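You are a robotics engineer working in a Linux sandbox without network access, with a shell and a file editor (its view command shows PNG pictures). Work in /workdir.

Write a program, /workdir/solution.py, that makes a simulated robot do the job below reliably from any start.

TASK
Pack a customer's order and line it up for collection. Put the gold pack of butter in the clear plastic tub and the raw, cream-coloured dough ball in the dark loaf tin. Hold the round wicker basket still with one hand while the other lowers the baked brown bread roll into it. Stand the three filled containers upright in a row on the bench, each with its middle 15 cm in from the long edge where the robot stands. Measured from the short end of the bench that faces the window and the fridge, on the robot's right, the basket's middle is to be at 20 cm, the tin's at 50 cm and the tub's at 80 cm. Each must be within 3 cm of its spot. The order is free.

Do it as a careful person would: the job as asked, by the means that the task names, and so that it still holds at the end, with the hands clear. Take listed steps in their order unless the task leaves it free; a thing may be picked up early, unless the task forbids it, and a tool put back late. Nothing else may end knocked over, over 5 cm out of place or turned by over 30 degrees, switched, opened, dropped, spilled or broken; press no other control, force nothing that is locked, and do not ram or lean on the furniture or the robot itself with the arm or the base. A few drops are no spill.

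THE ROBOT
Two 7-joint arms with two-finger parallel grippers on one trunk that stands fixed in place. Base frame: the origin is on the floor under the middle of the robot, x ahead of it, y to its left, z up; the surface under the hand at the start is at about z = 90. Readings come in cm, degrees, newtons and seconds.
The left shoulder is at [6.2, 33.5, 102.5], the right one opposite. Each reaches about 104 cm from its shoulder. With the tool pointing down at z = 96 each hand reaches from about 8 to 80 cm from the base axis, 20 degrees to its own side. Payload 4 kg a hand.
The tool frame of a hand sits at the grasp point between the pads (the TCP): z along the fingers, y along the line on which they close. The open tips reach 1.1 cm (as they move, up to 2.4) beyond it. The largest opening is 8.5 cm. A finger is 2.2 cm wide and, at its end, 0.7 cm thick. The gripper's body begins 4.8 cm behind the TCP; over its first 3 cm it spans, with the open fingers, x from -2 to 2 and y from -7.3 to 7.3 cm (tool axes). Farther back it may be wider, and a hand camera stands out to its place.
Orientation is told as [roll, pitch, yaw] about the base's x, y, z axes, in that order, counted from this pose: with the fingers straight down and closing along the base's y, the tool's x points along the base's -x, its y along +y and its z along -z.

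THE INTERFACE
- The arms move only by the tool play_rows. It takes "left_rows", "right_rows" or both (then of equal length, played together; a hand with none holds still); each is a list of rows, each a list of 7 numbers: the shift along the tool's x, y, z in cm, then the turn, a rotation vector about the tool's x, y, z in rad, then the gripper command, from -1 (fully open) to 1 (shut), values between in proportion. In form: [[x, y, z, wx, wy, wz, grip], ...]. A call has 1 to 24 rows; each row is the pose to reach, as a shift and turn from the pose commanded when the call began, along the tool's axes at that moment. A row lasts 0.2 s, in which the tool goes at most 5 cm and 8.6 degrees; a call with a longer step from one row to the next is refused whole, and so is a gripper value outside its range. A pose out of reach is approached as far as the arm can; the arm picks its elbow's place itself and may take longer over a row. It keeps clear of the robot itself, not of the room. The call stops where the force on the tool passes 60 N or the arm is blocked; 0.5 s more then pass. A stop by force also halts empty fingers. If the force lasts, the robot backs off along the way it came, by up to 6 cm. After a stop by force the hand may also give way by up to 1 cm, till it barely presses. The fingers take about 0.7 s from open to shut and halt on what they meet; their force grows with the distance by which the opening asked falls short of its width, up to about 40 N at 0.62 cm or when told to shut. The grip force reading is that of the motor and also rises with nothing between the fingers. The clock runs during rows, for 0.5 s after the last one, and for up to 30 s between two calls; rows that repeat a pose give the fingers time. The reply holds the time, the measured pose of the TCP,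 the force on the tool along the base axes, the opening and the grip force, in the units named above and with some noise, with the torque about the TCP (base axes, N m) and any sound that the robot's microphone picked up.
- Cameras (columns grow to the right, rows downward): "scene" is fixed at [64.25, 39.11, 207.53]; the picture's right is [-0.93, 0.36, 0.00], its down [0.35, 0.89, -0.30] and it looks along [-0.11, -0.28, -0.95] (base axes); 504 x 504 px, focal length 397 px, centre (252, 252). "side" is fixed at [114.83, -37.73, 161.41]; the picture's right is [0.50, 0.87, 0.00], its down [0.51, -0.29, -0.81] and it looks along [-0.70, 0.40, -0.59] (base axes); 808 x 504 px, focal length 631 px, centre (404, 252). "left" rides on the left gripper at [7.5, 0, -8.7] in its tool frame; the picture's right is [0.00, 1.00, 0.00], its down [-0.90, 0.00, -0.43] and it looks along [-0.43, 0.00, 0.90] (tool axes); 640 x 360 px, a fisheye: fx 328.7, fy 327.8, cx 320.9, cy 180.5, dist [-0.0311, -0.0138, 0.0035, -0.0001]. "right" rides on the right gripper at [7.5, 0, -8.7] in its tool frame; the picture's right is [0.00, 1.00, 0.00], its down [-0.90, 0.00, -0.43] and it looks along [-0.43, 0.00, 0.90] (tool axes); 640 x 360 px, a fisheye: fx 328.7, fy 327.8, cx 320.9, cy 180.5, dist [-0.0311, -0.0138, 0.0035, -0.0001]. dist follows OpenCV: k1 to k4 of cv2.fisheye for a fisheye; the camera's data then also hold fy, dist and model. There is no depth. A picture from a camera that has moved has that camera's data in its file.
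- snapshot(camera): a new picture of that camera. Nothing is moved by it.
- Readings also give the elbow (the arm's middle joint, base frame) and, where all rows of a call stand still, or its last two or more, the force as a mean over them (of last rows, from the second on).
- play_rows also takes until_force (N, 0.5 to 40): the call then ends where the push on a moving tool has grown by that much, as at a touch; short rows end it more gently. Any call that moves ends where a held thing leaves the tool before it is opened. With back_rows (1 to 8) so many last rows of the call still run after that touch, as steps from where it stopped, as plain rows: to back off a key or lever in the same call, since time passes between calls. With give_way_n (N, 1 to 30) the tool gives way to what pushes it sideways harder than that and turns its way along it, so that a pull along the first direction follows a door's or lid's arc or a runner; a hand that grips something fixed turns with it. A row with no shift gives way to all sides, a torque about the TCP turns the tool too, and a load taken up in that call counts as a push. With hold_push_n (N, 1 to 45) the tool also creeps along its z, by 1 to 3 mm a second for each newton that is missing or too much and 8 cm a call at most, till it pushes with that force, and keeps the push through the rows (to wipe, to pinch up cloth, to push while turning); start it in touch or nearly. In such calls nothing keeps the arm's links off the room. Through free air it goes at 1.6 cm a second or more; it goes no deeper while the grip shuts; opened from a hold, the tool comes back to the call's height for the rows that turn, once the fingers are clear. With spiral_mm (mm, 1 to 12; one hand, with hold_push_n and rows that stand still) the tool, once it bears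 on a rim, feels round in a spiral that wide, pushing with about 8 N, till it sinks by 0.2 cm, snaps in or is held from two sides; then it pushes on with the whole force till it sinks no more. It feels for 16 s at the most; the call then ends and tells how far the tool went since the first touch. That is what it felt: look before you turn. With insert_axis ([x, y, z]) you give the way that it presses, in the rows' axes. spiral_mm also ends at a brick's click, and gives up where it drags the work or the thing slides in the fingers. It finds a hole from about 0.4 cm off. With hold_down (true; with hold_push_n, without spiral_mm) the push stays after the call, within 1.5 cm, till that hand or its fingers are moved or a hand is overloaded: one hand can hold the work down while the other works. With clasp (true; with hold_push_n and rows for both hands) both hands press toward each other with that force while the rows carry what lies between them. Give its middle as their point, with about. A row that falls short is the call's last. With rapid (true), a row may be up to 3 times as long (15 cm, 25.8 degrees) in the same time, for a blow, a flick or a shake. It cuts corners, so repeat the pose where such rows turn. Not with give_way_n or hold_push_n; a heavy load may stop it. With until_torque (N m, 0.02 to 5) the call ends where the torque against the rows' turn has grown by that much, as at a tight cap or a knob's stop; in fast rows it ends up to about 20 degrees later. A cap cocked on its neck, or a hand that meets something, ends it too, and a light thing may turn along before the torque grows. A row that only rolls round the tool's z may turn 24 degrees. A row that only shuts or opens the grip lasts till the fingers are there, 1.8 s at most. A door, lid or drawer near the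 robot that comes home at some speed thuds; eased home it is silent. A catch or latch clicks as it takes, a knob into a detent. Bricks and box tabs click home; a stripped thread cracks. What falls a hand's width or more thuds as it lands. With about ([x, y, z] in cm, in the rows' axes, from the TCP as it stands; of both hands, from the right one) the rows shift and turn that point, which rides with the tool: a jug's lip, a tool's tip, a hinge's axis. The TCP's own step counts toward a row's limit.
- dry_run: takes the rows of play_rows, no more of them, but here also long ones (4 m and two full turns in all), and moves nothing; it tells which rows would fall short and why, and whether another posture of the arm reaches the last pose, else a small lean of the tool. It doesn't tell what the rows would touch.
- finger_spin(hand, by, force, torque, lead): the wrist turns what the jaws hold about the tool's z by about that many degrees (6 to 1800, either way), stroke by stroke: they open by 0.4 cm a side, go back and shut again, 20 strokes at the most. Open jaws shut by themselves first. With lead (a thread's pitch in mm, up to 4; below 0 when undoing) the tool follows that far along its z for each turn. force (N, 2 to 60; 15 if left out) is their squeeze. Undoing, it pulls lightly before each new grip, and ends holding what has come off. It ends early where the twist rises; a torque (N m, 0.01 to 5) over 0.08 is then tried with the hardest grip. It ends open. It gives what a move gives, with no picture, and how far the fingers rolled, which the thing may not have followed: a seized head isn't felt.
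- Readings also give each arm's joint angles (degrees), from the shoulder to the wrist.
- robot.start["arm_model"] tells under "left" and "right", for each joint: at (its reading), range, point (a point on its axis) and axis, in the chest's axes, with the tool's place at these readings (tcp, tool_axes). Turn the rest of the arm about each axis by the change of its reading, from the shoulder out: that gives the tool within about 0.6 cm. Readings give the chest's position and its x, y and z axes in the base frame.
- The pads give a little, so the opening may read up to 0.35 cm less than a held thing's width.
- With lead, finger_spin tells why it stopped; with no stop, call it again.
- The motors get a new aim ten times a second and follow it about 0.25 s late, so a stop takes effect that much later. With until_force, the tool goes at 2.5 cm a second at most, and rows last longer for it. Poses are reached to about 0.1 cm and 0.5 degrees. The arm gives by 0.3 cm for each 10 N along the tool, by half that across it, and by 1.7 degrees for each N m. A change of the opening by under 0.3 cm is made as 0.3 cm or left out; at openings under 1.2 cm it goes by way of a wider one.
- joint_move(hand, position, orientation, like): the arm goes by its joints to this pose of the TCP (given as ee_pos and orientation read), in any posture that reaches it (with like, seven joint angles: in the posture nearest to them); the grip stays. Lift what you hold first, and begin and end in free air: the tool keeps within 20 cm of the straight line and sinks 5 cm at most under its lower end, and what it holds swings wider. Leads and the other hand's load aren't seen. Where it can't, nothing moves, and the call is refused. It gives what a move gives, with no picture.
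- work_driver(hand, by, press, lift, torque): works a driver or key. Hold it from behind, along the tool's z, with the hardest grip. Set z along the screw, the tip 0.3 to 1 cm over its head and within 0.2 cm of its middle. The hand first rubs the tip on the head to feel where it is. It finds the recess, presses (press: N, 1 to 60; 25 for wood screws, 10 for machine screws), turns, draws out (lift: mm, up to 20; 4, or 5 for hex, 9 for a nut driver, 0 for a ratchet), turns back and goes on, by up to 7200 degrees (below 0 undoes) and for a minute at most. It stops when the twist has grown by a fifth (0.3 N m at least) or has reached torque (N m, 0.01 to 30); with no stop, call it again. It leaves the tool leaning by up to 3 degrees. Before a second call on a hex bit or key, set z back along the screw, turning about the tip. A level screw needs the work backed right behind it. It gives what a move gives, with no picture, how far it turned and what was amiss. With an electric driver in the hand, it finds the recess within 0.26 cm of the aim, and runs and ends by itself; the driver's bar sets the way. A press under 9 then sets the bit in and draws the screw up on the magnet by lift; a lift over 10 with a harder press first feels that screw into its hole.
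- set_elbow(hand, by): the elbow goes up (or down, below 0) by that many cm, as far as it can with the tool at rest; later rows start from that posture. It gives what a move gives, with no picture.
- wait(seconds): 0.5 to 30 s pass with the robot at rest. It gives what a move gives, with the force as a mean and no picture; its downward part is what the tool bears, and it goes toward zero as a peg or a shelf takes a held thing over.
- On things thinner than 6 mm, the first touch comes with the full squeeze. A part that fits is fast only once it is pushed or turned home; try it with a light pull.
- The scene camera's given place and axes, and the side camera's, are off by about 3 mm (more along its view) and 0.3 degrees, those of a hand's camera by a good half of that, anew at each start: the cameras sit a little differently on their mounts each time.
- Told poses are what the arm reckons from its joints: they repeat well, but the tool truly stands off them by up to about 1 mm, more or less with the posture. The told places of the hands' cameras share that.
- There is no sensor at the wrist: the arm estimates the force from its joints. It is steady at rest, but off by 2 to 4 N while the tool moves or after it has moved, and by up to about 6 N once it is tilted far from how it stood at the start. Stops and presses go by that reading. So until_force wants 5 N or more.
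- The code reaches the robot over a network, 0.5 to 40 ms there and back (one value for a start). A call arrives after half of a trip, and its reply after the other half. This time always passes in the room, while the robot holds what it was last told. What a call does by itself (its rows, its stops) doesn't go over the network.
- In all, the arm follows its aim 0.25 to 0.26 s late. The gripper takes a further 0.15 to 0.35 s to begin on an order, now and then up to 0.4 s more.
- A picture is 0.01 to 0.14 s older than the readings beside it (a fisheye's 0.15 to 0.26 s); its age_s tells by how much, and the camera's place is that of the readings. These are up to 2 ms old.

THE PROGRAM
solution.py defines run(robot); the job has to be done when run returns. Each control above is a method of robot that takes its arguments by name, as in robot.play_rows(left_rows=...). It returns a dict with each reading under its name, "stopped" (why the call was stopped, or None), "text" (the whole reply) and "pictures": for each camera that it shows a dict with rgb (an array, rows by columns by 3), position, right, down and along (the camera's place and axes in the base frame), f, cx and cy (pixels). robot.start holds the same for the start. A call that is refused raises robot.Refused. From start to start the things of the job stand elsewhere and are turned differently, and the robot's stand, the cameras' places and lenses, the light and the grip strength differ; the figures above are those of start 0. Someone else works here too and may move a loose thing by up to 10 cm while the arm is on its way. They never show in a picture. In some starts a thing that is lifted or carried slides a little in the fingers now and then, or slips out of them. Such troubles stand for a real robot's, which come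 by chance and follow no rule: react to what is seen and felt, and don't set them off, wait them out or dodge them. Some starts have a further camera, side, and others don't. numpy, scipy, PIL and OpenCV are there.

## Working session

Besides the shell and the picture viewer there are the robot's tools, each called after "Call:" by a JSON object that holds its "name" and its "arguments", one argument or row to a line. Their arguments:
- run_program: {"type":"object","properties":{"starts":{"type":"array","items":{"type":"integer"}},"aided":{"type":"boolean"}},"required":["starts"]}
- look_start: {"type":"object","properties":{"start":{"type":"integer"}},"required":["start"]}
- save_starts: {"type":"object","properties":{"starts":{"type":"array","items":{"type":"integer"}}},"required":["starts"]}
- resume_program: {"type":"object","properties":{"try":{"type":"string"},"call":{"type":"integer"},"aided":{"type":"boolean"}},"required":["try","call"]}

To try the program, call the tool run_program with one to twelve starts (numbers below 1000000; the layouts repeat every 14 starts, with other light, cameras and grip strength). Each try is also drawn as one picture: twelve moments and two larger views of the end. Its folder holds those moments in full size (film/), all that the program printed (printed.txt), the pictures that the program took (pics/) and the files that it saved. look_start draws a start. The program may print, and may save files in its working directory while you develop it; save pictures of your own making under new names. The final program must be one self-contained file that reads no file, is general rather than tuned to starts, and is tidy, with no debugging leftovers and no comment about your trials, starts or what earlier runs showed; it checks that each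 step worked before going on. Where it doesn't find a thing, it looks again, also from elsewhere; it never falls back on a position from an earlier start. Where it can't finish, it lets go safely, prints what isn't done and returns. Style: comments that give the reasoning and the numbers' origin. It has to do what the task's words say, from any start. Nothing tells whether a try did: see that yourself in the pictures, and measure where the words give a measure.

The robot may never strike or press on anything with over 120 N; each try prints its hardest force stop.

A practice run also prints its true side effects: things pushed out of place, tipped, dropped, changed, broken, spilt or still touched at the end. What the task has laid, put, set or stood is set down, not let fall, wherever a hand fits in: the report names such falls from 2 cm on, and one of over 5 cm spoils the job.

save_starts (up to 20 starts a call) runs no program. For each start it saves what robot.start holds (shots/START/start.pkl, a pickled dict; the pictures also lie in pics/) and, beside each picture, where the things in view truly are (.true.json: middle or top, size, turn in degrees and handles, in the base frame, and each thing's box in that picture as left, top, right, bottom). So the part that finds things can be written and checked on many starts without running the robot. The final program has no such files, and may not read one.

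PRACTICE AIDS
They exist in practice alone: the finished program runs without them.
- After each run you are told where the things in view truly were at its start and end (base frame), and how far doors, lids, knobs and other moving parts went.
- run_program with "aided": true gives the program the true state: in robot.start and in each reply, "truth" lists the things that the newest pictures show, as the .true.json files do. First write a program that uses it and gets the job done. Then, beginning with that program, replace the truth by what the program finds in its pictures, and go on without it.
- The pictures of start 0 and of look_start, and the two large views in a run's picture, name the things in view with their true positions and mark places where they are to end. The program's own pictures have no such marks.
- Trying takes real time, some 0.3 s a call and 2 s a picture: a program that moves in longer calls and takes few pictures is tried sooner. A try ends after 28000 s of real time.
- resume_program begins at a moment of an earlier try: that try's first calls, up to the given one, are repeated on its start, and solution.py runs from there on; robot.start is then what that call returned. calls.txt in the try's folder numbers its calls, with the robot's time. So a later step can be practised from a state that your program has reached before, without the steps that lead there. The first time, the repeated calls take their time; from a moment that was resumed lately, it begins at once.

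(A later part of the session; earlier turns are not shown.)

Call:
{"name": "run_program", "arguments": {
  "starts": [69,71,65,74,68,63,75,76,77,78,79,80],
  "aided": true
}}

```text
start 69: the program ran to its end; ended at 417 s after 280 calls; force stops 0; side effects: none; picture: runs/017_start69/film.png
truly, at the start (base frame, cm): butter pack middle [51.9, 28.0, 92.0], turned 113.0 degrees; dough tub middle [67.0, 22.0, 95.0], turned 180.0 degrees; bench top top [96.0, 48.0, 90.0], turned 180.0 degrees; dough ball middle [78.2, -12.9, 92.1]; loaf tin middle [57.1, -17.8, 93.5], turned 180.0 degrees; proving basket middle [60.0, -37.7, 93.2], turned 88.0 degrees; bread roll middle [38.4, -37.3, 92.3]
truly, at the end (base frame, cm): butter pack middle [45.0, 23.7, 92.4], turned 88.0 degrees; dough tub middle [45.0, 23.8, 95.0], turned 180.0 degrees; bench top top [96.0, 48.0, 90.0], turned 180.0 degrees; dough ball middle [45.2, -4.7, 94.6]; loaf tin middle [45.0, -5.8, 93.5], turned -180.0 degrees; proving basket middle [44.7, -35.7, 93.2], turned 93.0 degrees; bread roll middle [44.9, -35.6, 92.9]; bowl scraper middle [50.0, 44.7, 90.2], turned 180.0 degrees
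Trying anew: the dough met something on its way down.

start 71: the program ran to its end; ended at 384 s after 267 calls; force stops 0; side effects: none; picture: runs/017_start71/film.png
truly, at the start (base frame, cm): butter pack middle [42.6, 50.6, 92.0], turned 84.0 degrees; dough tub middle [62.5, 22.4, 95.0], turned 106.0 degrees; bench top top [91.0, 43.0, 90.0], turned 180.0 degrees; dough ball middle [73.2, -17.9, 92.1]; loaf tin middle [46.9, -9.8, 93.5], turned 180.0 degrees; proving basket middle [55.3, -33.4, 93.2], turned 91.0 degrees; bread roll middle [36.6, -34.2, 92.3]
truly, at the end (base frame, cm): butter pack middle [39.8, 19.0, 92.4], turned -3.0 degrees; dough tub middle [39.9, 19.1, 95.0], turned 90.0 degrees; bench top top [91.0, 43.0, 90.0], turned 180.0 degrees; dough ball middle [39.8, -10.8, 92.6]; loaf tin middle [39.8, -10.9, 93.5], turned -180.0 degrees; proving basket middle [40.0, -40.9, 93.2], turned 93.0 degrees; bread roll middle [39.8, -41.1, 92.9]; bowl scraper middle [45.0, 39.7, 90.2], turned 180.0 degrees
Trying anew: the tin stands otherwise than was planned for.

start 65: the program ran to its end; ended at 374 s after 264 calls; force stops 0; side effects: none; picture: runs/017_start65/film.png
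truly, at the start (base frame, cm): butter pack middle [63.5, 41.4, 92.0], turned 144.0 degrees; dough tub middle [67.2, 23.1, 95.0], turned -99.0 degrees; bench top top [96.0, 43.0, 90.0], turned 180.0 degrees; dough ball middle [78.2, -17.9, 92.1]; loaf tin middle [56.8, -7.2, 93.5], turned 180.0 degrees; proving basket middle [61.1, -28.1, 93.2], turned 90.0 degrees; bread roll middle [40.3, -32.3, 92.3]
truly, at the end (base frame, cm): butter pack middle [45.5, 17.9, 92.4], turned 180.0 degrees; dough tub middle [45.3, 17.8, 95.0], turned -90.0 degrees; bench top top [96.0, 43.0, 90.0], turned 180.0 degrees; dough ball middle [45.2, -11.9, 92.9]; loaf tin middle [44.9, -12.2, 93.5], turned -180.0 degrees; proving basket middle [44.8, -41.8, 93.2], turned 98.0 degrees; bread roll middle [44.6, -42.0, 92.9]; bowl scraper middle [50.0, 39.7, 90.2], turned 180.0 degrees
Trying anew: the basket stands otherwise than was planned for.

start 74: the program ran to its end; ended at 354 s after 251 calls; force stops 0; side effects: none; picture: runs/017_start74/film.png
truly, at the start (base frame, cm): butter pack middle [45.4, 35.1, 92.0], turned 135.0 degrees; dough tub middle [66.2, 26.2, 95.0], turned -4.0 degrees; dough ball middle [78.2, -12.9, 92.1]; loaf tin middle [54.8, -1.1, 93.5], turned 180.0 degrees; proving basket middle [57.4, -25.2, 93.2], turned 166.0 degrees; bread roll middle [36.1, -39.9, 92.3]
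truly, at the end (base frame, cm): butter pack middle [45.0, 24.1, 92.4], turned 90.0 degrees; dough tub middle [45.0, 24.1, 95.0], turned 0.0 degrees; bench top top [96.0, 48.0, 90.0], turned 180.0 degrees; dough ball middle [44.5, -5.9, 92.7]; loaf tin middle [44.9, -5.8, 93.5], turned 180.0 degrees; proving basket middle [45.1, -36.5, 93.2], turned 156.0 degrees; bread roll middle [46.0, -36.0, 92.9]; bowl scraper middle [50.0, 44.7, 90.2], turned 180.0 degrees

start 68: the program ran to its end; ended at 371 s after 251 calls; force stops 0; side effects: none; picture: runs/017_start68/film.png
truly, at the start (base frame, cm): butter pack middle [33.4, 25.2, 92.0], turned -99.0 degrees; dough tub middle [62.0, 27.0, 95.0], turned 180.0 degrees; dough ball middle [73.2, -7.9, 92.1]; loaf tin middle [46.2, 4.3, 93.5], turned 180.0 degrees; proving basket middle [55.2, -28.8, 93.2], turned 86.0 degrees; bread roll middle [49.5, -8.8, 92.3]
truly, at the end (base frame, cm): butter pack middle [39.7, 29.7, 92.4], turned -90.0 degrees; dough tub middle [39.8, 29.7, 95.0], turned -180.0 degrees; bench top top [91.0, 53.0, 90.0], turned 180.0 degrees; dough ball middle [40.2, -0.3, 92.7]; loaf tin middle [40.1, -0.4, 93.5], turned 180.0 degrees; proving basket middle [40.0, -30.3, 93.2], turned 87.0 degrees; bread roll middle [40.0, -30.6, 92.9]; bowl scraper middle [45.0, 49.7, 90.2], turned 180.0 degrees

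start 63: the program ran to its end; ended at 438 s after 318 calls; force stops 0; side effects: none; picture: runs/017_start63/film.png
truly, at the start (base frame, cm): butter pack middle [55.4, 11.1, 92.0], turned 161.0 degrees; dough tub middle [72.0, 17.0, 95.0], turned 180.0 degrees; dough ball middle [83.2, -17.9, 92.1]; loaf tin middle [57.9, -13.4, 93.5], turned 180.0 degrees; proving basket middle [67.4, -44.3, 93.2], turned 22.0 degrees; bread roll middle [41.3, -28.2, 92.3]
truly, at the end (base frame, cm): butter pack middle [50.1, 19.2, 92.4], turned 88.0 degrees; dough tub middle [50.1, 19.5, 95.0], turned -180.0 degrees; dough ball middle [49.9, -10.0, 93.7]; loaf tin middle [50.1, -10.6, 93.5], turned 180.0 degrees; proving basket middle [49.4, -40.6, 93.2], turned 21.0 degrees; bread roll middle [48.9, -39.9, 93.0]; bowl scraper middle [55.0, 39.7, 90.2], turned 180.0 degrees
Trying anew: the right hand doesn't get to its pose.

start 75: the program ran to its end; ended at 350 s after 247 calls; force stops 0; side effects: none; picture: runs/017_start75/film.png
truly, at the start (base frame, cm): butter pack middle [46.0, 49.4, 92.0], turned -6.0 degrees; dough tub middle [70.4, 24.5, 95.0], turned 67.0 degrees; bench top top [101.0, 43.0, 90.0], turned 180.0 degrees; dough ball middle [83.2, -17.9, 92.1]; loaf tin middle [53.7, -0.3, 93.5], turned 180.0 degrees; proving basket middle [62.3, -31.4, 93.2], turned -164.0 degrees; bread roll middle [40.0, -46.6, 92.3]
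truly, at the end (base frame, cm): butter pack middle [50.4, 19.5, 92.4], turned 0.0 degrees; dough tub middle [50.4, 19.5, 95.0], turned 90.0 degrees; bench top top [101.0, 43.0, 90.0], turned 180.0 degrees; dough ball middle [50.2, -10.6, 92.7]; loaf tin middle [50.2, -10.6, 93.5], turned 180.0 degrees; proving basket middle [50.1, -40.6, 93.2], turned -164.0 degrees; bread roll middle [49.9, -40.7, 92.9]; bowl scraper middle [55.0, 39.7, 90.2], turned 180.0 degrees
truly, parts that move: kitchen scale tare button slides from 0 (shut) to 2 (open) mm: -0 at the start, -0 to -0 on the way, -0 at the end

start 76: the program ran to its end; ended at 435 s after 295 calls; force stops 0; side effects: none; picture: runs/017_start76/film.png
truly, at the start (base frame, cm): butter pack middle [43.1, 29.0, 92.0], turned 138.0 degrees; dough tub middle [67.0, 22.0, 95.0], turned 180.0 degrees; bench top top [96.0, 48.0, 90.0], turned 180.0 degrees; dough ball middle [78.2, -12.9, 92.1]; loaf tin middle [56.0, -7.5, 93.5], turned 180.0 degrees; proving basket middle [64.6, -39.0, 93.2], turned 74.0 degrees; bread roll middle [37.1, -41.1, 92.3]
truly, at the end (base frame, cm): butter pack middle [44.9, 23.5, 92.4], turned 91.0 degrees; dough tub middle [45.0, 23.5, 95.0], turned 180.0 degrees; bench top top [96.0, 48.0, 90.0], turned 180.0 degrees; dough ball middle [45.6, -6.1, 92.9]; loaf tin middle [45.4, -6.4, 93.5], turned -180.0 degrees; proving basket middle [45.3, -36.5, 93.2], turned 80.0 degrees; bread roll middle [44.8, -36.7, 92.9]; bowl scraper middle [50.0, 44.7, 90.2], turned 180.0 degrees
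Trying anew: the basket stands otherwise than was planned for.
Trying anew: there is no room to take the dough as planned.

start 77: the program ran to its end; ended at 381 s after 277 calls; force stops 0; side effects: none; picture: runs/017_start77/film.png
truly, at the start (base frame, cm): butter pack middle [55.4, 11.1, 92.0], turned 161.0 degrees; dough tub middle [72.0, 17.0, 95.0], turned 180.0 degrees; bench top top [101.0, 43.0, 90.0], turned 180.0 degrees; dough ball middle [83.2, -17.9, 92.1]; loaf tin middle [57.9, -13.4, 93.5], turned 180.0 degrees; proving basket middle [67.4, -44.3, 93.2], turned 22.0 degrees; bread roll middle [41.3, -28.2, 92.3]
truly, at the end (base frame, cm): butter pack middle [50.3, 19.3, 92.4], turned 90.0 degrees; dough tub middle [50.3, 19.4, 95.0], turned 180.0 degrees; bench top top [101.0, 43.0, 90.0], turned 180.0 degrees; dough ball middle [50.1, -10.5, 92.8]; loaf tin middle [50.0, -10.6, 93.5], turned -180.0 degrees; proving basket middle [49.7, -40.7, 93.2], turned 22.0 degrees; bread roll middle [49.9, -41.2, 92.9]; bowl scraper middle [55.0, 39.7, 90.2], turned 180.0 degrees

start 78: the program ran to its end; ended at 384 s after 255 calls; force stops 0; side effects: none; picture: runs/017_start78/film.png
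truly, at the start (base frame, cm): butter pack middle [64.1, 34.6, 92.0], turned 179.0 degrees; dough tub middle [62.0, 22.0, 95.0], turned 180.0 degrees; dough ball middle [73.2, -12.9, 92.1]; loaf tin middle [44.7, 0.8, 93.5], turned 180.0 degrees; proving basket middle [55.2, -18.0, 93.2], turned -165.0 degrees; bread roll middle [37.0, -24.6, 92.3]; bowl scraper middle [45.0, 44.7, 90.2], turned 180.0 degrees; ramekin middle [58.0, 69.0, 92.3], turned 180.0 degrees; kitchen scale tare button middle [53.9, 84.5, 91.9], slid to -0.0 (shut 0.0, open 0.2)
truly, at the end (base frame, cm): butter pack middle [40.0, 24.4, 92.4], turned 91.0 degrees; dough tub middle [40.0, 24.4, 95.0], turned -180.0 degrees; bench top top [91.0, 48.0, 90.0], turned 180.0 degrees; dough ball middle [40.1, -5.4, 92.7]; loaf tin middle [40.1, -5.4, 93.5], turned -180.0 degrees; proving basket middle [40.3, -34.8, 93.2], turned -157.0 degrees; bread roll middle [40.4, -35.3, 92.9]; bowl scraper middle [45.0, 44.7, 90.2], turned 180.0 degrees
truly, parts that move: kitchen scale tare button slides from 0 (shut) to 2 (open) mm: -0 at the start, -0 to -0 on the way, -0 at the end

start 79: the program ran to its end; ended at 346 s after 245 calls; force stops 0; side effects: none; picture: runs/017_start79/film.png
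truly, at the start (base frame, cm): butter pack middle [63.5, 41.4, 92.0], turned 144.0 degrees; dough tub middle [67.2, 23.1, 95.0], turned -99.0 degrees; bench top top [96.0, 43.0, 90.0], turned 180.0 degrees; dough ball middle [78.2, -17.9, 92.1]; loaf tin middle [56.8, -7.2, 93.5], turned 180.0 degrees; proving basket middle [61.1, -28.1, 93.2], turned 90.0 degrees; bread roll middle [40.3, -32.3, 92.3]; bowl scraper middle [50.0, 39.7, 90.2], turned 180.0 degrees
truly, at the end (base frame, cm): butter pack middle [45.3, 19.6, 92.4], turned 180.0 degrees; dough tub middle [45.1, 19.5, 95.0], turned -90.0 degrees; bench top top [96.0, 43.0, 90.0], turned 180.0 degrees; dough ball middle [45.2, -10.5, 92.7]; loaf tin middle [44.9, -10.6, 93.5], turned -180.0 degrees; proving basket middle [45.1, -40.4, 93.2], turned 93.0 degrees; bread roll middle [44.9, -40.5, 92.9]; bowl scraper middle [50.0, 39.7, 90.2], turned 180.0 degrees

start 80: the program ran to its end; ended at 392 s after 272 calls; force stops 0; side effects: none; picture: runs/017_start80/film.png
truly, at the start (base frame, cm): butter pack middle [30.6, 15.9, 92.0], turned -123.0 degrees; dough tub middle [63.8, 30.4, 95.0], turned -44.0 degrees; bench top top [91.0, 48.0, 90.0], turned 180.0 degrees; dough ball middle [73.2, -12.9, 92.1]; loaf tin middle [48.0, -7.2, 93.5], turned 180.0 degrees; proving basket middle [57.0, -28.0, 93.2], turned 180.0 degrees; bread roll middle [36.1, -32.4, 92.3]
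truly, at the end (base frame, cm): butter pack middle [39.8, 25.0, 92.4], turned -90.0 degrees; dough tub middle [39.6, 24.9, 95.0], turned 0.0 degrees; bench top top [91.0, 48.0, 90.0], turned 180.0 degrees; dough ball middle [39.9, -5.4, 92.7]; loaf tin middle [40.1, -5.5, 93.5], turned -180.0 degrees; proving basket middle [39.9, -35.1, 93.2], turned -176.0 degrees; bread roll middle [39.4, -35.3, 92.9]; bowl scraper middle [45.0, 44.7, 90.2], turned 180.0 degrees
Trying anew: the basket stands otherwise than was planned for.
```

```bash
cd /workdir; ls; ls runs | tail -20; wc -l src/*.py; cat runs/017_start69/log.txt | grep -v '^  \.' | head -120
```

```text
dev
pics
runs
shots
solution.py
src
start0
tmp
016_start67
016_start68
016_start69
016_start70
016_start71
016_start72
016_start73
016_start74
017_start63
017_start65
017_start68
017_start69
017_start71
017_start74
017_start75
017_start76
017_start77
017_start78
017_start79
017_start80
  209 src/p0_head.py
  241 src/p1_arm.py
  301 src/p2_plan.py
   65 src/p3a_view.py
  293 src/p3b_match.py
  187 src/p3c_sight.py
  184 src/p4_job.py
 1480 total
  look ['001le']
  look ['002le']
  look ['003ri']
  look ['004ri']
  look ['005sc', '006si', '007le', '008ri']
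    tin ok 57.2 -17.7 y0 d0.0 sure 0.54 ['003ri', '008ri', '005sc', '001le', '004ri'] err 0.1 0.1 z93.5 0.7s
    basket ok 60.1 -37.6 y0 d0.0 sure 0.69 ['004ri', '003ri', '006si', '008ri', '005sc'] err 0.1 0.1 z93.2 0.5s
    tub ok 66.8 21.7 y-2 d0.0 sure 0.45 ['001le', '005sc', '002le', '007le', '006si'] err -0.2 -0.3 z95.0 1.0s
    butter ok 51.7 27.7 y113 d0.0 sure 0.52 ['002le', '001le', '007le', '003ri', '005sc'] err -0.2 -0.3 z92.0 0.9s
    roll ok 38.4 -37.2 y0 d0.0 sure 0.63 ['008ri', '004ri', '003ri', '001le', '006si'] err -0.0 0.1 z92.3 0.8s
    dough ok 78.5 -13.1 y131 d0.0 sure 0.60 ['003ri', '005sc', '006si', '004ri', '008ri'] err 0.3 -0.2 z92.1 0.9s
  look ['009ri']
    dough ok 78.2 -13.1 y146 d0.2 sure 0.66 ['009ri', '003ri', '005sc', '006si', '004ri'] err 0.0 -0.2 z92.1 0.2s
  look ['010sc', '011si', '012le', '013ri']
    tin ok 57.2 -17.7 y-0 d0.0 sure 0.56 ['003ri', '013ri', '010sc', '001le', '004ri'] err 0.1 0.1 z93.5 0.3s
    basket ok 60.0 -37.6 y0 d0.1 sure 0.73 ['004ri', '003ri', '011si', '008ri', '010sc'] err -0.0 0.1 z93.2 0.1s
    tub ok 66.8 21.7 y-1 d0.0 sure 0.47 ['001le', '010sc', '002le', '007le', '011si'] err -0.2 -0.3 z95.0 0.5s
    butter ok 51.6 27.7 y113 d0.1 sure 0.56 ['002le', '001le', '012le', '003ri', '010sc'] err -0.3 -0.3 z92.0 0.4s
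    roll ok 38.3 -37.2 y0 d0.1 sure 0.65 ['008ri', '004ri', '003ri', '001le', '011si'] err -0.1 0.1 z92.3 0.1s
    dough ok 78.2 -13.1 y146 d0.0 sure 0.62 ['009ri', '003ri', '010sc', '011si', '004ri'] err 0.0 -0.2 z92.1 0.2s
STEP l roll>basket (38 -37 y105 l32)>(60 -37 y120 l40) m5.9 hold(56 -45 y-210 l15)
  look ['014ri', '015sc']
    basket ok 60.0 -37.6 y0 d0.0 sure 0.70 ['014ri', '004ri', '003ri', '011si', '008ri'] err -0.0 0.1 z93.2 0.1s
  look ['016ri', '017sc']
    tin ok 57.2 -17.7 y-0 d0.0 sure 0.56 ['003ri', '013ri', '017sc', '001le', '004ri'] err 0.1 0.1 z93.5 0.2s
    basket ok 60.0 -37.7 y0 d0.1 sure 0.67 ['014ri', '016ri', '004ri', '003ri', '011si'] err -0.0 -0.0 z93.2 0.1s
    tub ok 66.8 21.7 y-1 d0.0 sure 0.45 ['001le', '017sc', '002le', '007le', '011si'] err -0.2 -0.3 z95.0 0.4s
    butter ok 51.6 27.7 y113 d0.0 sure 0.56 ['002le', '001le', '012le', '003ri', '017sc'] err -0.3 -0.3 z92.0 0.3s
    roll ok 38.3 -37.2 y0 d0.0 sure 0.61 ['008ri', '004ri', '003ri', '001le', '011si'] err -0.1 0.1 z92.3 0.1s
    dough ok 78.2 -13.1 y154 d0.0 sure 0.65 ['009ri', '016ri', '003ri', '017sc', '011si'] err 0.0 -0.2 z92.1 0.1s
  elbow [31.32, -29.1, 135.89] [26.1, -35.61, 139.4] model [ 23.4 -40.8 140. ] tool moved [0.03 0.03 0.04] time: 53.3 left_ee_pos: [30.08, 37.03, 121.5] left_orientation: [0.1, 0.0, 35.4] left_wrist_force: [-0.4, 0.7, -0.9] left_wrist_torque: [-0.14, -0.06,
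  look ['018le', '019sc']
    roll ok 38.5 -37.4 y0 d0.3 sure 0.64 ['018le', '008ri', '004ri', '003ri', '001le'] err 0.1 -0.1 z92.3 0.2s
  look ['020le', '021sc']
    tin ok 57.2 -17.7 y-0 d0.0 sure 0.58 ['003ri', '013ri', '021sc', '001le', '004ri'] err 0.1 0.1 z93.5 0.2s
    basket ok 60.0 -37.7 y0 d0.0 sure 0.66 ['021sc'] err 0.2 -0.0 z93.2 0.0s
    tub ok 66.8 21.7 y-1 d0.0 sure 0.45 ['001le', '021sc', '002le', '007le', '011si'] err -0.2 -0.3 z95.0 0.4s
    butter ok 51.6 27.7 y113 d0.0 sure 0.56 ['002le', '001le', '012le', '003ri', '021sc'] err -0.3 -0.3 z92.0 0.3s
    roll ok 38.5 -37.4 y0 d0.0 sure 0.63 ['020le', '018le', '008ri', '004ri', '003ri'] err 0.1 -0.1 z92.3 0.2s
    dough ok 78.2 -13.1 y154 d0.0 sure 0.67 ['009ri', '016ri', '003ri', '021sc', '011si'] err 0.0 -0.2 z92.1 0.2s
  look ['022le', '023sc']
    basket ok 60.1 -37.8 y0 d0.1 sure 0.67 ['022le', '023sc'] err 0.4 -0.2 z93.2 0.1s
    roll ok 60.0 -37.5 y15 d0.3 sure 0.43 ['022le', '023sc'] err 0.2 0.1 z93.0 0.1s
  look ['024sc', '025si', '026le', '027ri']
    tin ok 57.2 -17.7 y-0 d0.0 sure 0.56 ['003ri', '013ri', '024sc', '001le', '004ri'] err 0.1 0.1 z93.5 0.5s
    basket ok 59.9 -37.7 y0 d0.2 sure 0.75 ['022le', '025si', '024sc', '027ri'] err 0.2 -0.1 z93.2 0.1s
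    tub ok 66.8 21.7 y-1 d0.0 sure 0.47 ['001le', '024sc', '002le', '007le', '025si'] err -0.2 -0.3 z95.0 0.7s
    butter ok 51.6 27.7 y113 d0.0 sure 0.56 ['002le', '001le', '012le', '003ri', '024sc'] err -0.3 -0.3 z92.0 0.7s
    roll ok 60.0 -37.5 y15 d0.2 sure 0.58 ['022le', '025si', '024sc', '027ri'] err 0.2 0.1 z92.9 0.2s
    dough ok 78.2 -13.1 y154 d0.0 sure 0.63 ['009ri', '016ri', '003ri', '024sc', '025si'] err 0.0 -0.2 z92.1 0.3s
STEP r basket (56 -45 y-210 l15)>(41 -43 y-210 l15) m6.6
  look ['028ri', '029sc']
    basket ok 59.9 -37.6 y0 d0.1 sure 0.73 ['022le', '028ri', '025si', '029sc', '027ri'] err 0.2 -0.0 z93.2 0.1s
  look ['030ri', '031sc']
    tin ok 57.2 -17.7 y-0 d0.0 sure 0.56 ['003ri', '013ri', '031sc', '001le', '004ri'] err 0.1 0.1 z93.5 0.4s
    basket ok 59.9 -37.6 y0 d0.0 sure 0.70 ['022le', '030ri', '028ri', '025si', '029sc'] err 0.2 -0.0 z93.2 0.1s
    tub ok 66.8 21.7 y-1 d0.0 sure 0.45 ['001le', '031sc', '002le', '007le', '025si'] err -0.2 -0.3 z95.0 0.6s
    butter ok 51.6 27.7 y113 d0.0 sure 0.56 ['002le', '001le', '012le', '003ri', '031sc'] err -0.3 -0.3 z92.0 0.4s
    roll ok 60.0 -37.5 y15 d0.0 sure 0.45 ['022le', '030ri', '025si', '031sc', '027ri'] err 0.2 0.1 z92.9 0.2s
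    dough ok 78.2 -13.1 y154 d0.0 sure 0.65 ['009ri', '016ri', '003ri', '031sc', '025si'] err 0.0 -0.2 z92.1 0.2s
  look ['032ri', '033sc']
    basket ok 44.7 -35.8 y0 d0.3 sure 0.72 ['032ri', '033sc'] err 0.0 -0.0 z93.2 0.1s
  look ['034sc', '035si', '036le', '037ri']
    tin ok 57.2 -17.7 y-0 d0.0 sure 0.58 ['003ri', '013ri', '034sc', '001le', '004ri'] err 0.1 0.1 z93.5 0.6s
    basket ok 44.7 -35.7 y0 d0.1 sure 0.74 ['032ri', '037ri', '035si', '034sc'] err 0.0 0.0 z93.2 0.1s
    tub ok 66.8 21.7 y-1 d0.0 sure 0.47 ['001le', '034sc', '002le', '007le', '035si'] err -0.2 -0.3 z95.0 1.0s
    butter ok 51.6 27.7 y113 d0.0 sure 0.56 ['002le', '001le', '012le', '003ri', '034sc'] err -0.3 -0.3 z92.0 0.6s
    roll ok 45.2 -35.4 y15 d0.4 sure 0.55 ['037ri', '035si', '034sc'] err 0.3 0.2 z92.9 0.2s
    dough ok 78.2 -13.1 y154 d0.0 sure 0.62 ['009ri', '016ri', '003ri', '034sc', '035si'] err 0.0 -0.2 z92.1 0.3s
STEP r tin (57 -24 y-180 l22)>(45 -12 y-180 l22) m8.4
  look ['038ri', '039sc']
    tin ok 57.2 -17.8 y-0 d0.1 sure 0.63 ['003ri', '013ri', '038ri', '039sc', '001le'] err 0.1 0.0 z93.5 0.1s
  look ['040ri', '041sc']
    tin ok 57.2 -17.8 y-0 d0.0 sure 0.63 ['003ri', '013ri', '038ri', '040ri', '039sc'] err 0.1 0.0 z93.5 0.1s
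    basket ok 44.7 -35.7 y0 d0.0 sure 0.65 ['032ri', '037ri', '035si', '034sc'] err 0.0 0.0 z93.2 0.1s
    tub ok 66.8 21.7 y-1 d0.0 sure 0.45 ['001le', '041sc', '002le', '007le', '035si'] err -0.2 -0.3 z95.0 0.6s
    butter ok 51.7 27.7 y113 d0.1 sure 0.56 ['002le', '001le', '012le', '040ri', '003ri'] err -0.2 -0.3 z92.0 0.6s
    roll ok 45.2 -35.4 y15 d0.0 sure 0.56 ['037ri', '034sc', '035si'] err 0.3 0.2 z92.9 0.1s
    dough ok 78.2 -13.1 y154 d0.0 sure 0.66 ['009ri', '016ri', '003ri', '041sc', '035si'] err 0.0 -0.2 z92.1 0.1s
  look ['042ri', '043sc']
    tin ok 45.1 -5.8 y0 d0.1 sure 0.48 ['042ri', '043sc'] err 0.1 -0.0 z93.5 0.4s
  look ['044sc', '045si', '046le', '047ri']
    tin ok 45.0 -5.8 y0 d0.1 sure 0.45 ['042ri', '047ri', '044sc', '045si', '046le'] err 0.0 -0.0 z93.5 0.8s
    basket ok 44.7 -35.7 y0 d0.0 sure 0.72 ['032ri', '047ri', '045si', '044sc'] err 0.0 0.0 z93.2 0.1s
    tub ok 66.8 21.7 y-1 d0.0 sure 0.48 ['001le', '044sc', '002le', '007le', '045si'] err -0.2 -0.3 z95.0 0.9s
    butter ok 51.7 27.7 y113 d0.0 sure 0.56 ['002le', '001le', '012le', '040ri', '003ri'] err -0.2 -0.3 z92.0 0.5s
    roll ok 45.2 -35.4 y15 d0.1 sure 0.54 ['047ri', '044sc', '045si'] err 0.3 0.2 z92.9 0.1s
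    dough ok 78.2 -13.1 y147 d0.0 sure 0.63 ['009ri', '016ri', '003ri', '044sc', '047ri'] err 0.0 -0.2 z92.1 0.2s
STEP r dough>tin (78 -13 y-213 l32)>(45 -6 y-270 l16) m4.3
  look ['048ri', '049sc']
    tin ok 45.0 -5.8 y0 d0.1 sure 0.45 ['048ri', '042ri', '047ri', '044sc', '045si'] err 0.0 0.0 z93.5 0.5s
  look ['050ri', '051sc']
    dough ok 78.2 -13.1 y155 d0.0 sure 0.71 ['050ri', '009ri', '016ri', '003ri', '044sc'] err 0.0 -0.2 z92.1 0.2s
  look ['052ri', '053sc']
    tin UNSEEN 45.0 -5.8 y0 d0.0 sure 0.00 ['048ri', '042ri', '047ri', '044sc', '045si'] err 0.0 0.0 z93.5 0.0s
    basket ok 44.7 -35.7 y0 d0.0 sure 0.68 ['032ri', '047ri', '045si', '044sc'] err 0.0 0.0 z93.2 0.1s
    tub ok 66.8 21.7 y-1 d0.0 sure 0.50 ['001le', '053sc', '002le', '007le', '045si'] err -0.2 -0.3 z95.0 0.4s
    butter ok 51.7 27.7 y113 d0.0 sure 0.57 ['002le', '001le', '012le', '040ri', '003ri'] err -0.2 -0.3 z92.0 0.4s
    roll ok 45.2 -35.4 y15 d0.0 sure 0.59 ['047ri', '045si', '053sc'] err 0.3 0.2 z92.9 0.1s
    dough ok 78.2 -13.1 y155 d0.0 sure 0.66 ['052ri', '050ri', '009ri', '016ri', '003ri'] err 0.0 -0.2 z92.1 0.2s
  look ['054ri', '055sc']
    tin ok 45.0 -5.8 y0 d0.0 sure 0.44 ['054ri', '048ri', '042ri', '047ri', '044sc'] err 0.0 0.0 z93.5 0.5s
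Trying anew: the dough met something on its way down.
  look ['056sc', '057si', '058le', '059ri']
    tin ok 45.1 -5.8 y0 d0.1 sure 0.45 ['059ri', '056sc', '057si', '058le'] err 0.1 0.0 z93.5 0.5s
    basket ok 44.7 -35.7 y0 d0.0 sure 0.73 ['032ri', '047ri', '057si', '056sc'] err 0.0 0.0 z93.2 0.1s
    tub ok 66.8 21.7 y-1 d0.0 sure 0.48 ['001le', '056sc', '002le', '007le', '057si'] err -0.2 -0.3 z95.0 1.1s
    butter ok 51.7 27.7 y113 d0.0 sure 0.56 ['002le', '001le', '012le', '040ri', '003ri'] err -0.2 -0.3 z92.0 0.9s
    roll ok 45.2 -35.4 y15 d0.0 sure 0.53 ['047ri', '057si', '056sc'] err 0.3 0.2 z92.9 0.2s
    dough UNSEEN 78.2 -13.1 y155 d0.0 sure 0.08 [] err 33.0 -8.4 z94.6 0.6s
  look ['060le']
  look ['061le']
  look ['062ri']
  look ['063ri']
  look ['064sc', '065si', '066le', '067ri']
    tin ok 44.8 -5.8 y0 d0.3 sure 0.54 ['062ri', '060le', '059ri', '064sc', '065si'] err -0.2 0.0 z93.5 1.1s
    basket ok 44.7 -35.6 y0 d0.1 sure 0.74 ['032ri', '047ri', '062ri', '063ri', '065si'] err 0.0 0.1 z93.2 0.2s
    tub ok 66.8 21.7 y-1 d0.0 sure 0.47 ['001le', '064sc', '002le', '007le', '065si'] err -0.2 -0.3 z95.0 1.3s
    butter ok 51.7 27.7 y113 d0.0 sure 0.53 ['002le', '060le', '012le', '040ri', '062ri'] err -0.2 -0.3 z92.0 1.2s
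    roll ok 45.1 -35.4 y15 d0.1 sure 0.53 ['063ri', '047ri', '062ri', '065si', '064sc'] err 0.2 0.2 z92.9 0.4s
```

```bash
cd /workdir; cat src/p4_job.py
```

```text
# ------------------------------------------------------------------------------------------------
# Doing the job
# ------------------------------------------------------------------------------------------------

MOST_ROUNDS = 30    # the job takes six to eight steps when nothing goes wrong
# Least room and least contrast of clutter. A tight fit is taken only where nothing else is left,
# and after that a faint patch on the bench is taken for shade.
STANDARDS = ((1.0, 0.2), (0.3, 0.2), (0.3, 0.5))


def touch(thing):
    """The push that ends a move: twice the error of the reading, or less than dents soft food."""
    return 6.0 if thing.name in SOFT else 8.0


class Job:
    def __init__(self, robot):
        self.arms = (Arm(robot, "left"), Arm(robot, "right"))
        self.sight = Sight(robot, self.arms)
        self.failed = []        # poses of the hand in steps that went wrong
        self.setbacks = 0       # since the last step that worked
        self.standard = STANDARDS[0]

    def planner(self, margin):
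        sight = self.sight
        clutter = sight.clutter.distances(self.standard[1])
        return Planner(self.arms, sight.bench, sight.things, clutter, margin, self.failed)

    def undone(self, within=ON_SPOT):
        planner = self.planner(0)
        return ([f"the {CONTENT[name]} is not in the {name}" for name in CONTENT if not planner.filled(name)]
                + [f"the {name} is not on its spot" for name in CONTENT if not planner.placed(name, within)])

    def next_step(self):
        for self.standard in STANDARDS if self.undone() else ():
            planner = self.planner(self.standard[0])
            step = planner.useful() or planner.making_room()
            if step:
                return step
        return None

    def aimed(self, thing, pose):
        """A thing as the latest look shows it, and the pose that goes with it, if the plan holds."""
        if thing.name not in self.sight.sighted:
            raise Setback(f"the {thing.name} is not to be seen where it was")
        seen = self.sight.things[thing.name]
        # A soft thing is all but round, so its turn is hard to tell from afar.
        turned = abs(seen.yaw - thing.yaw) > (45 if thing.name in SOFT else 12)
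        if seen.apart(thing) > 2.0 or turned or seen.stance != thing.stance:
            raise Setback(f"the {thing.name} stands otherwise than was planned for")
        return seen, pose.carried(thing, seen)

    def approach(self, arm, thing, pose):
        """Bring the open hand close over a thing, looking on the way; gives both as corrected."""
        arm.travel(pose.hover(), thing.shape.gape)
        for names in ([thing.name], LOOKS):     # at the last moment everything is looked at
            self.sight.inspect(arm, names)
            thing, pose = self.aimed(thing, pose)
            if self.planner(0).merit(arm, pose[None], thing.shape.gape, [thing]) == -np.inf:
                raise Setback(f"there is no room to take the {thing.name} as planned")
            arm.move(pose.backed(6.0), step=2.0)
        return thing, pose

    def take(self, arm, thing, pose):
        shape, soft = thing.shape, thing.name in SOFT
        self.sight.doubt(thing)
        if arm.feel(pose, touch(thing)) > 0.7:
            raise Setback(f"the hand met something on its way to the {thing.name}")
        opening = arm.grip(shape.squeeze, keep_tips=soft)
        width = shape.wall or 2 * shape.half[1]     # the pads give by up to 0.35 cm
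        if not arm.holding() or not (soft or width - 0.45 < opening < width + 0.6):
            raise Setback(f"the fingers didn't close on the {thing.name}")

    def set_down(self, arm, thing, place):
        """Lower what is held until it stands; gives by how much that was too early."""
        # A soft thing creeps down in the grip by about 0.5 cm; a firm one is set down by touch.
        return arm.feel(place.raised(0.4 if thing.name in SOFT else -0.25), touch(thing))

    def let_go(self, arm, thing):
        arm.grip(max(arm.asked, thing.shape.release))
        arm.withdraw()

    def deliver(self, step, high, via, over):
        """Take a held thing to its place; gives the step as it was carried out."""
        arm, thing = step.arm, step.thing
        arm.move(high, step=1.5)
        if not arm.holding():
            raise Setback(f"the {thing.name} didn't come along")
        arm.move(over, level=True, via=via, step=2.5)
        if step.into and not step.helper:
            load = arm.pose.points(closed_on(thing, step.pick).local(thing.hull()))
            self.sight.inspect(arm, [step.into.name], load)
            into, over = self.aimed(step.into, over)
            step = step.following(into, None)
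            arm.move(over, step=1.5)
        if step.helper and not step.helper.holding():
            raise Setback(f"the {step.into.name} is no longer held")
        if step.into:
            self.sight.doubt(step.into)
        # A thing that has slid in the fingers stands early, a container's rim by up to 3.5 cm.
        if self.set_down(arm, thing, step.place) > (3.5 if thing.name in CONTENT else 2.0):
            raise Setback(f"the {thing.name} met something on its way down")
        return step

    def put_back(self, step, high, via):
        """Return a thing the way it came; if that is barred, lower it where it is."""
        arm, pick = step.arm, closed_on(step.thing, step.pick)
        with suppress(Setback):
            if arm.holding():
                arm.move(arm.pose.raised(max(0, high.at[2] - arm.pose.at[2])), step=1.5)
                away = np.linalg.norm(arm.pose.at - step.place.at) < np.linalg.norm(arm.pose.at - high.at)
                arm.move(high, level=True, via=via if away else None, step=2.5)
        with suppress(Setback):
            if arm.holding():
                self.set_down(arm, step.thing, arm.pose.raised(pick.at[2] - arm.pose.at[2]))

    def carry(self, step):
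        arm = step.arm
        if step.helper:
            step = step.following(*self.approach(step.helper, step.into, step.hold))
            step.helper.raise_elbow()
            self.take(step.helper, step.into, step.hold)
        elif step.into:     # the container is measured while nothing blocks the view
            arm.travel(step.place.hover())
            self.sight.inspect(arm, [step.into.name])
            step = step.following(self.aimed(step.into, step.place)[0], None)
        thing, pick = self.approach(arm, step.thing, step.pick)
        step = replace(step, thing=thing, pick=pick)
        planner = self.planner(0)
        if step.into:
            still = step.helper or not step.into.differs(planner.things[step.into.name], 1.1)
        else:
            still = planner.free(step.goal, 0)
        way = still and planner.way(step)
        if not way:
            raise Setback(f"the way for the {thing.name} has changed")
        self.take(arm, thing, pick)
        try:
            step = self.deliver(step, *way)
        except Setback:
            self.put_back(step, *way[:2])
            raise
        self.let_go(arm, thing)
        self.sight.expect(step.goal)
        arm.move(step.place.hover())
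        self.sight.inspect(arm, [thing.name, step.into and step.into.name])

    def attempt(self, step):
        try:
            self.carry(step)
            self.setbacks = 0
        except Setback as reason:
            print(f"Trying anew: {reason}.")
            self.setbacks += 1
            self.failed += [step.pick, step.place]
            self.let_go(step.arm, step.thing)
        if step.helper:
            self.let_go(step.helper, step.into)

    def run(self):
        sight, surveyed = self.sight, True
        sight.survey()
        if sight.bench is None:
            print("Nothing is done: the bench's edges are not to be seen.")
            return
        for _ in range(MOST_ROUNDS):
            step = self.next_step()
            if step:
                self.attempt(step)
                sight.update()
            elif surveyed:
                break
            # Look closely over everything before the job is left, when a thing has gone missing,
            # and when one setback follows another.
            surveyed = not step or not sight.sighted.issuperset(sight.things) or self.setbacks > 1
            if surveyed:
                sight.survey()
        for what in self.undone(3.0) + [f"the {name} is not to be seen" for name in LOOKS
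                                        if name not in sight.sighted]:
            print(f"Not done: {what}.")


def run(robot):
    Job(robot).run()
```

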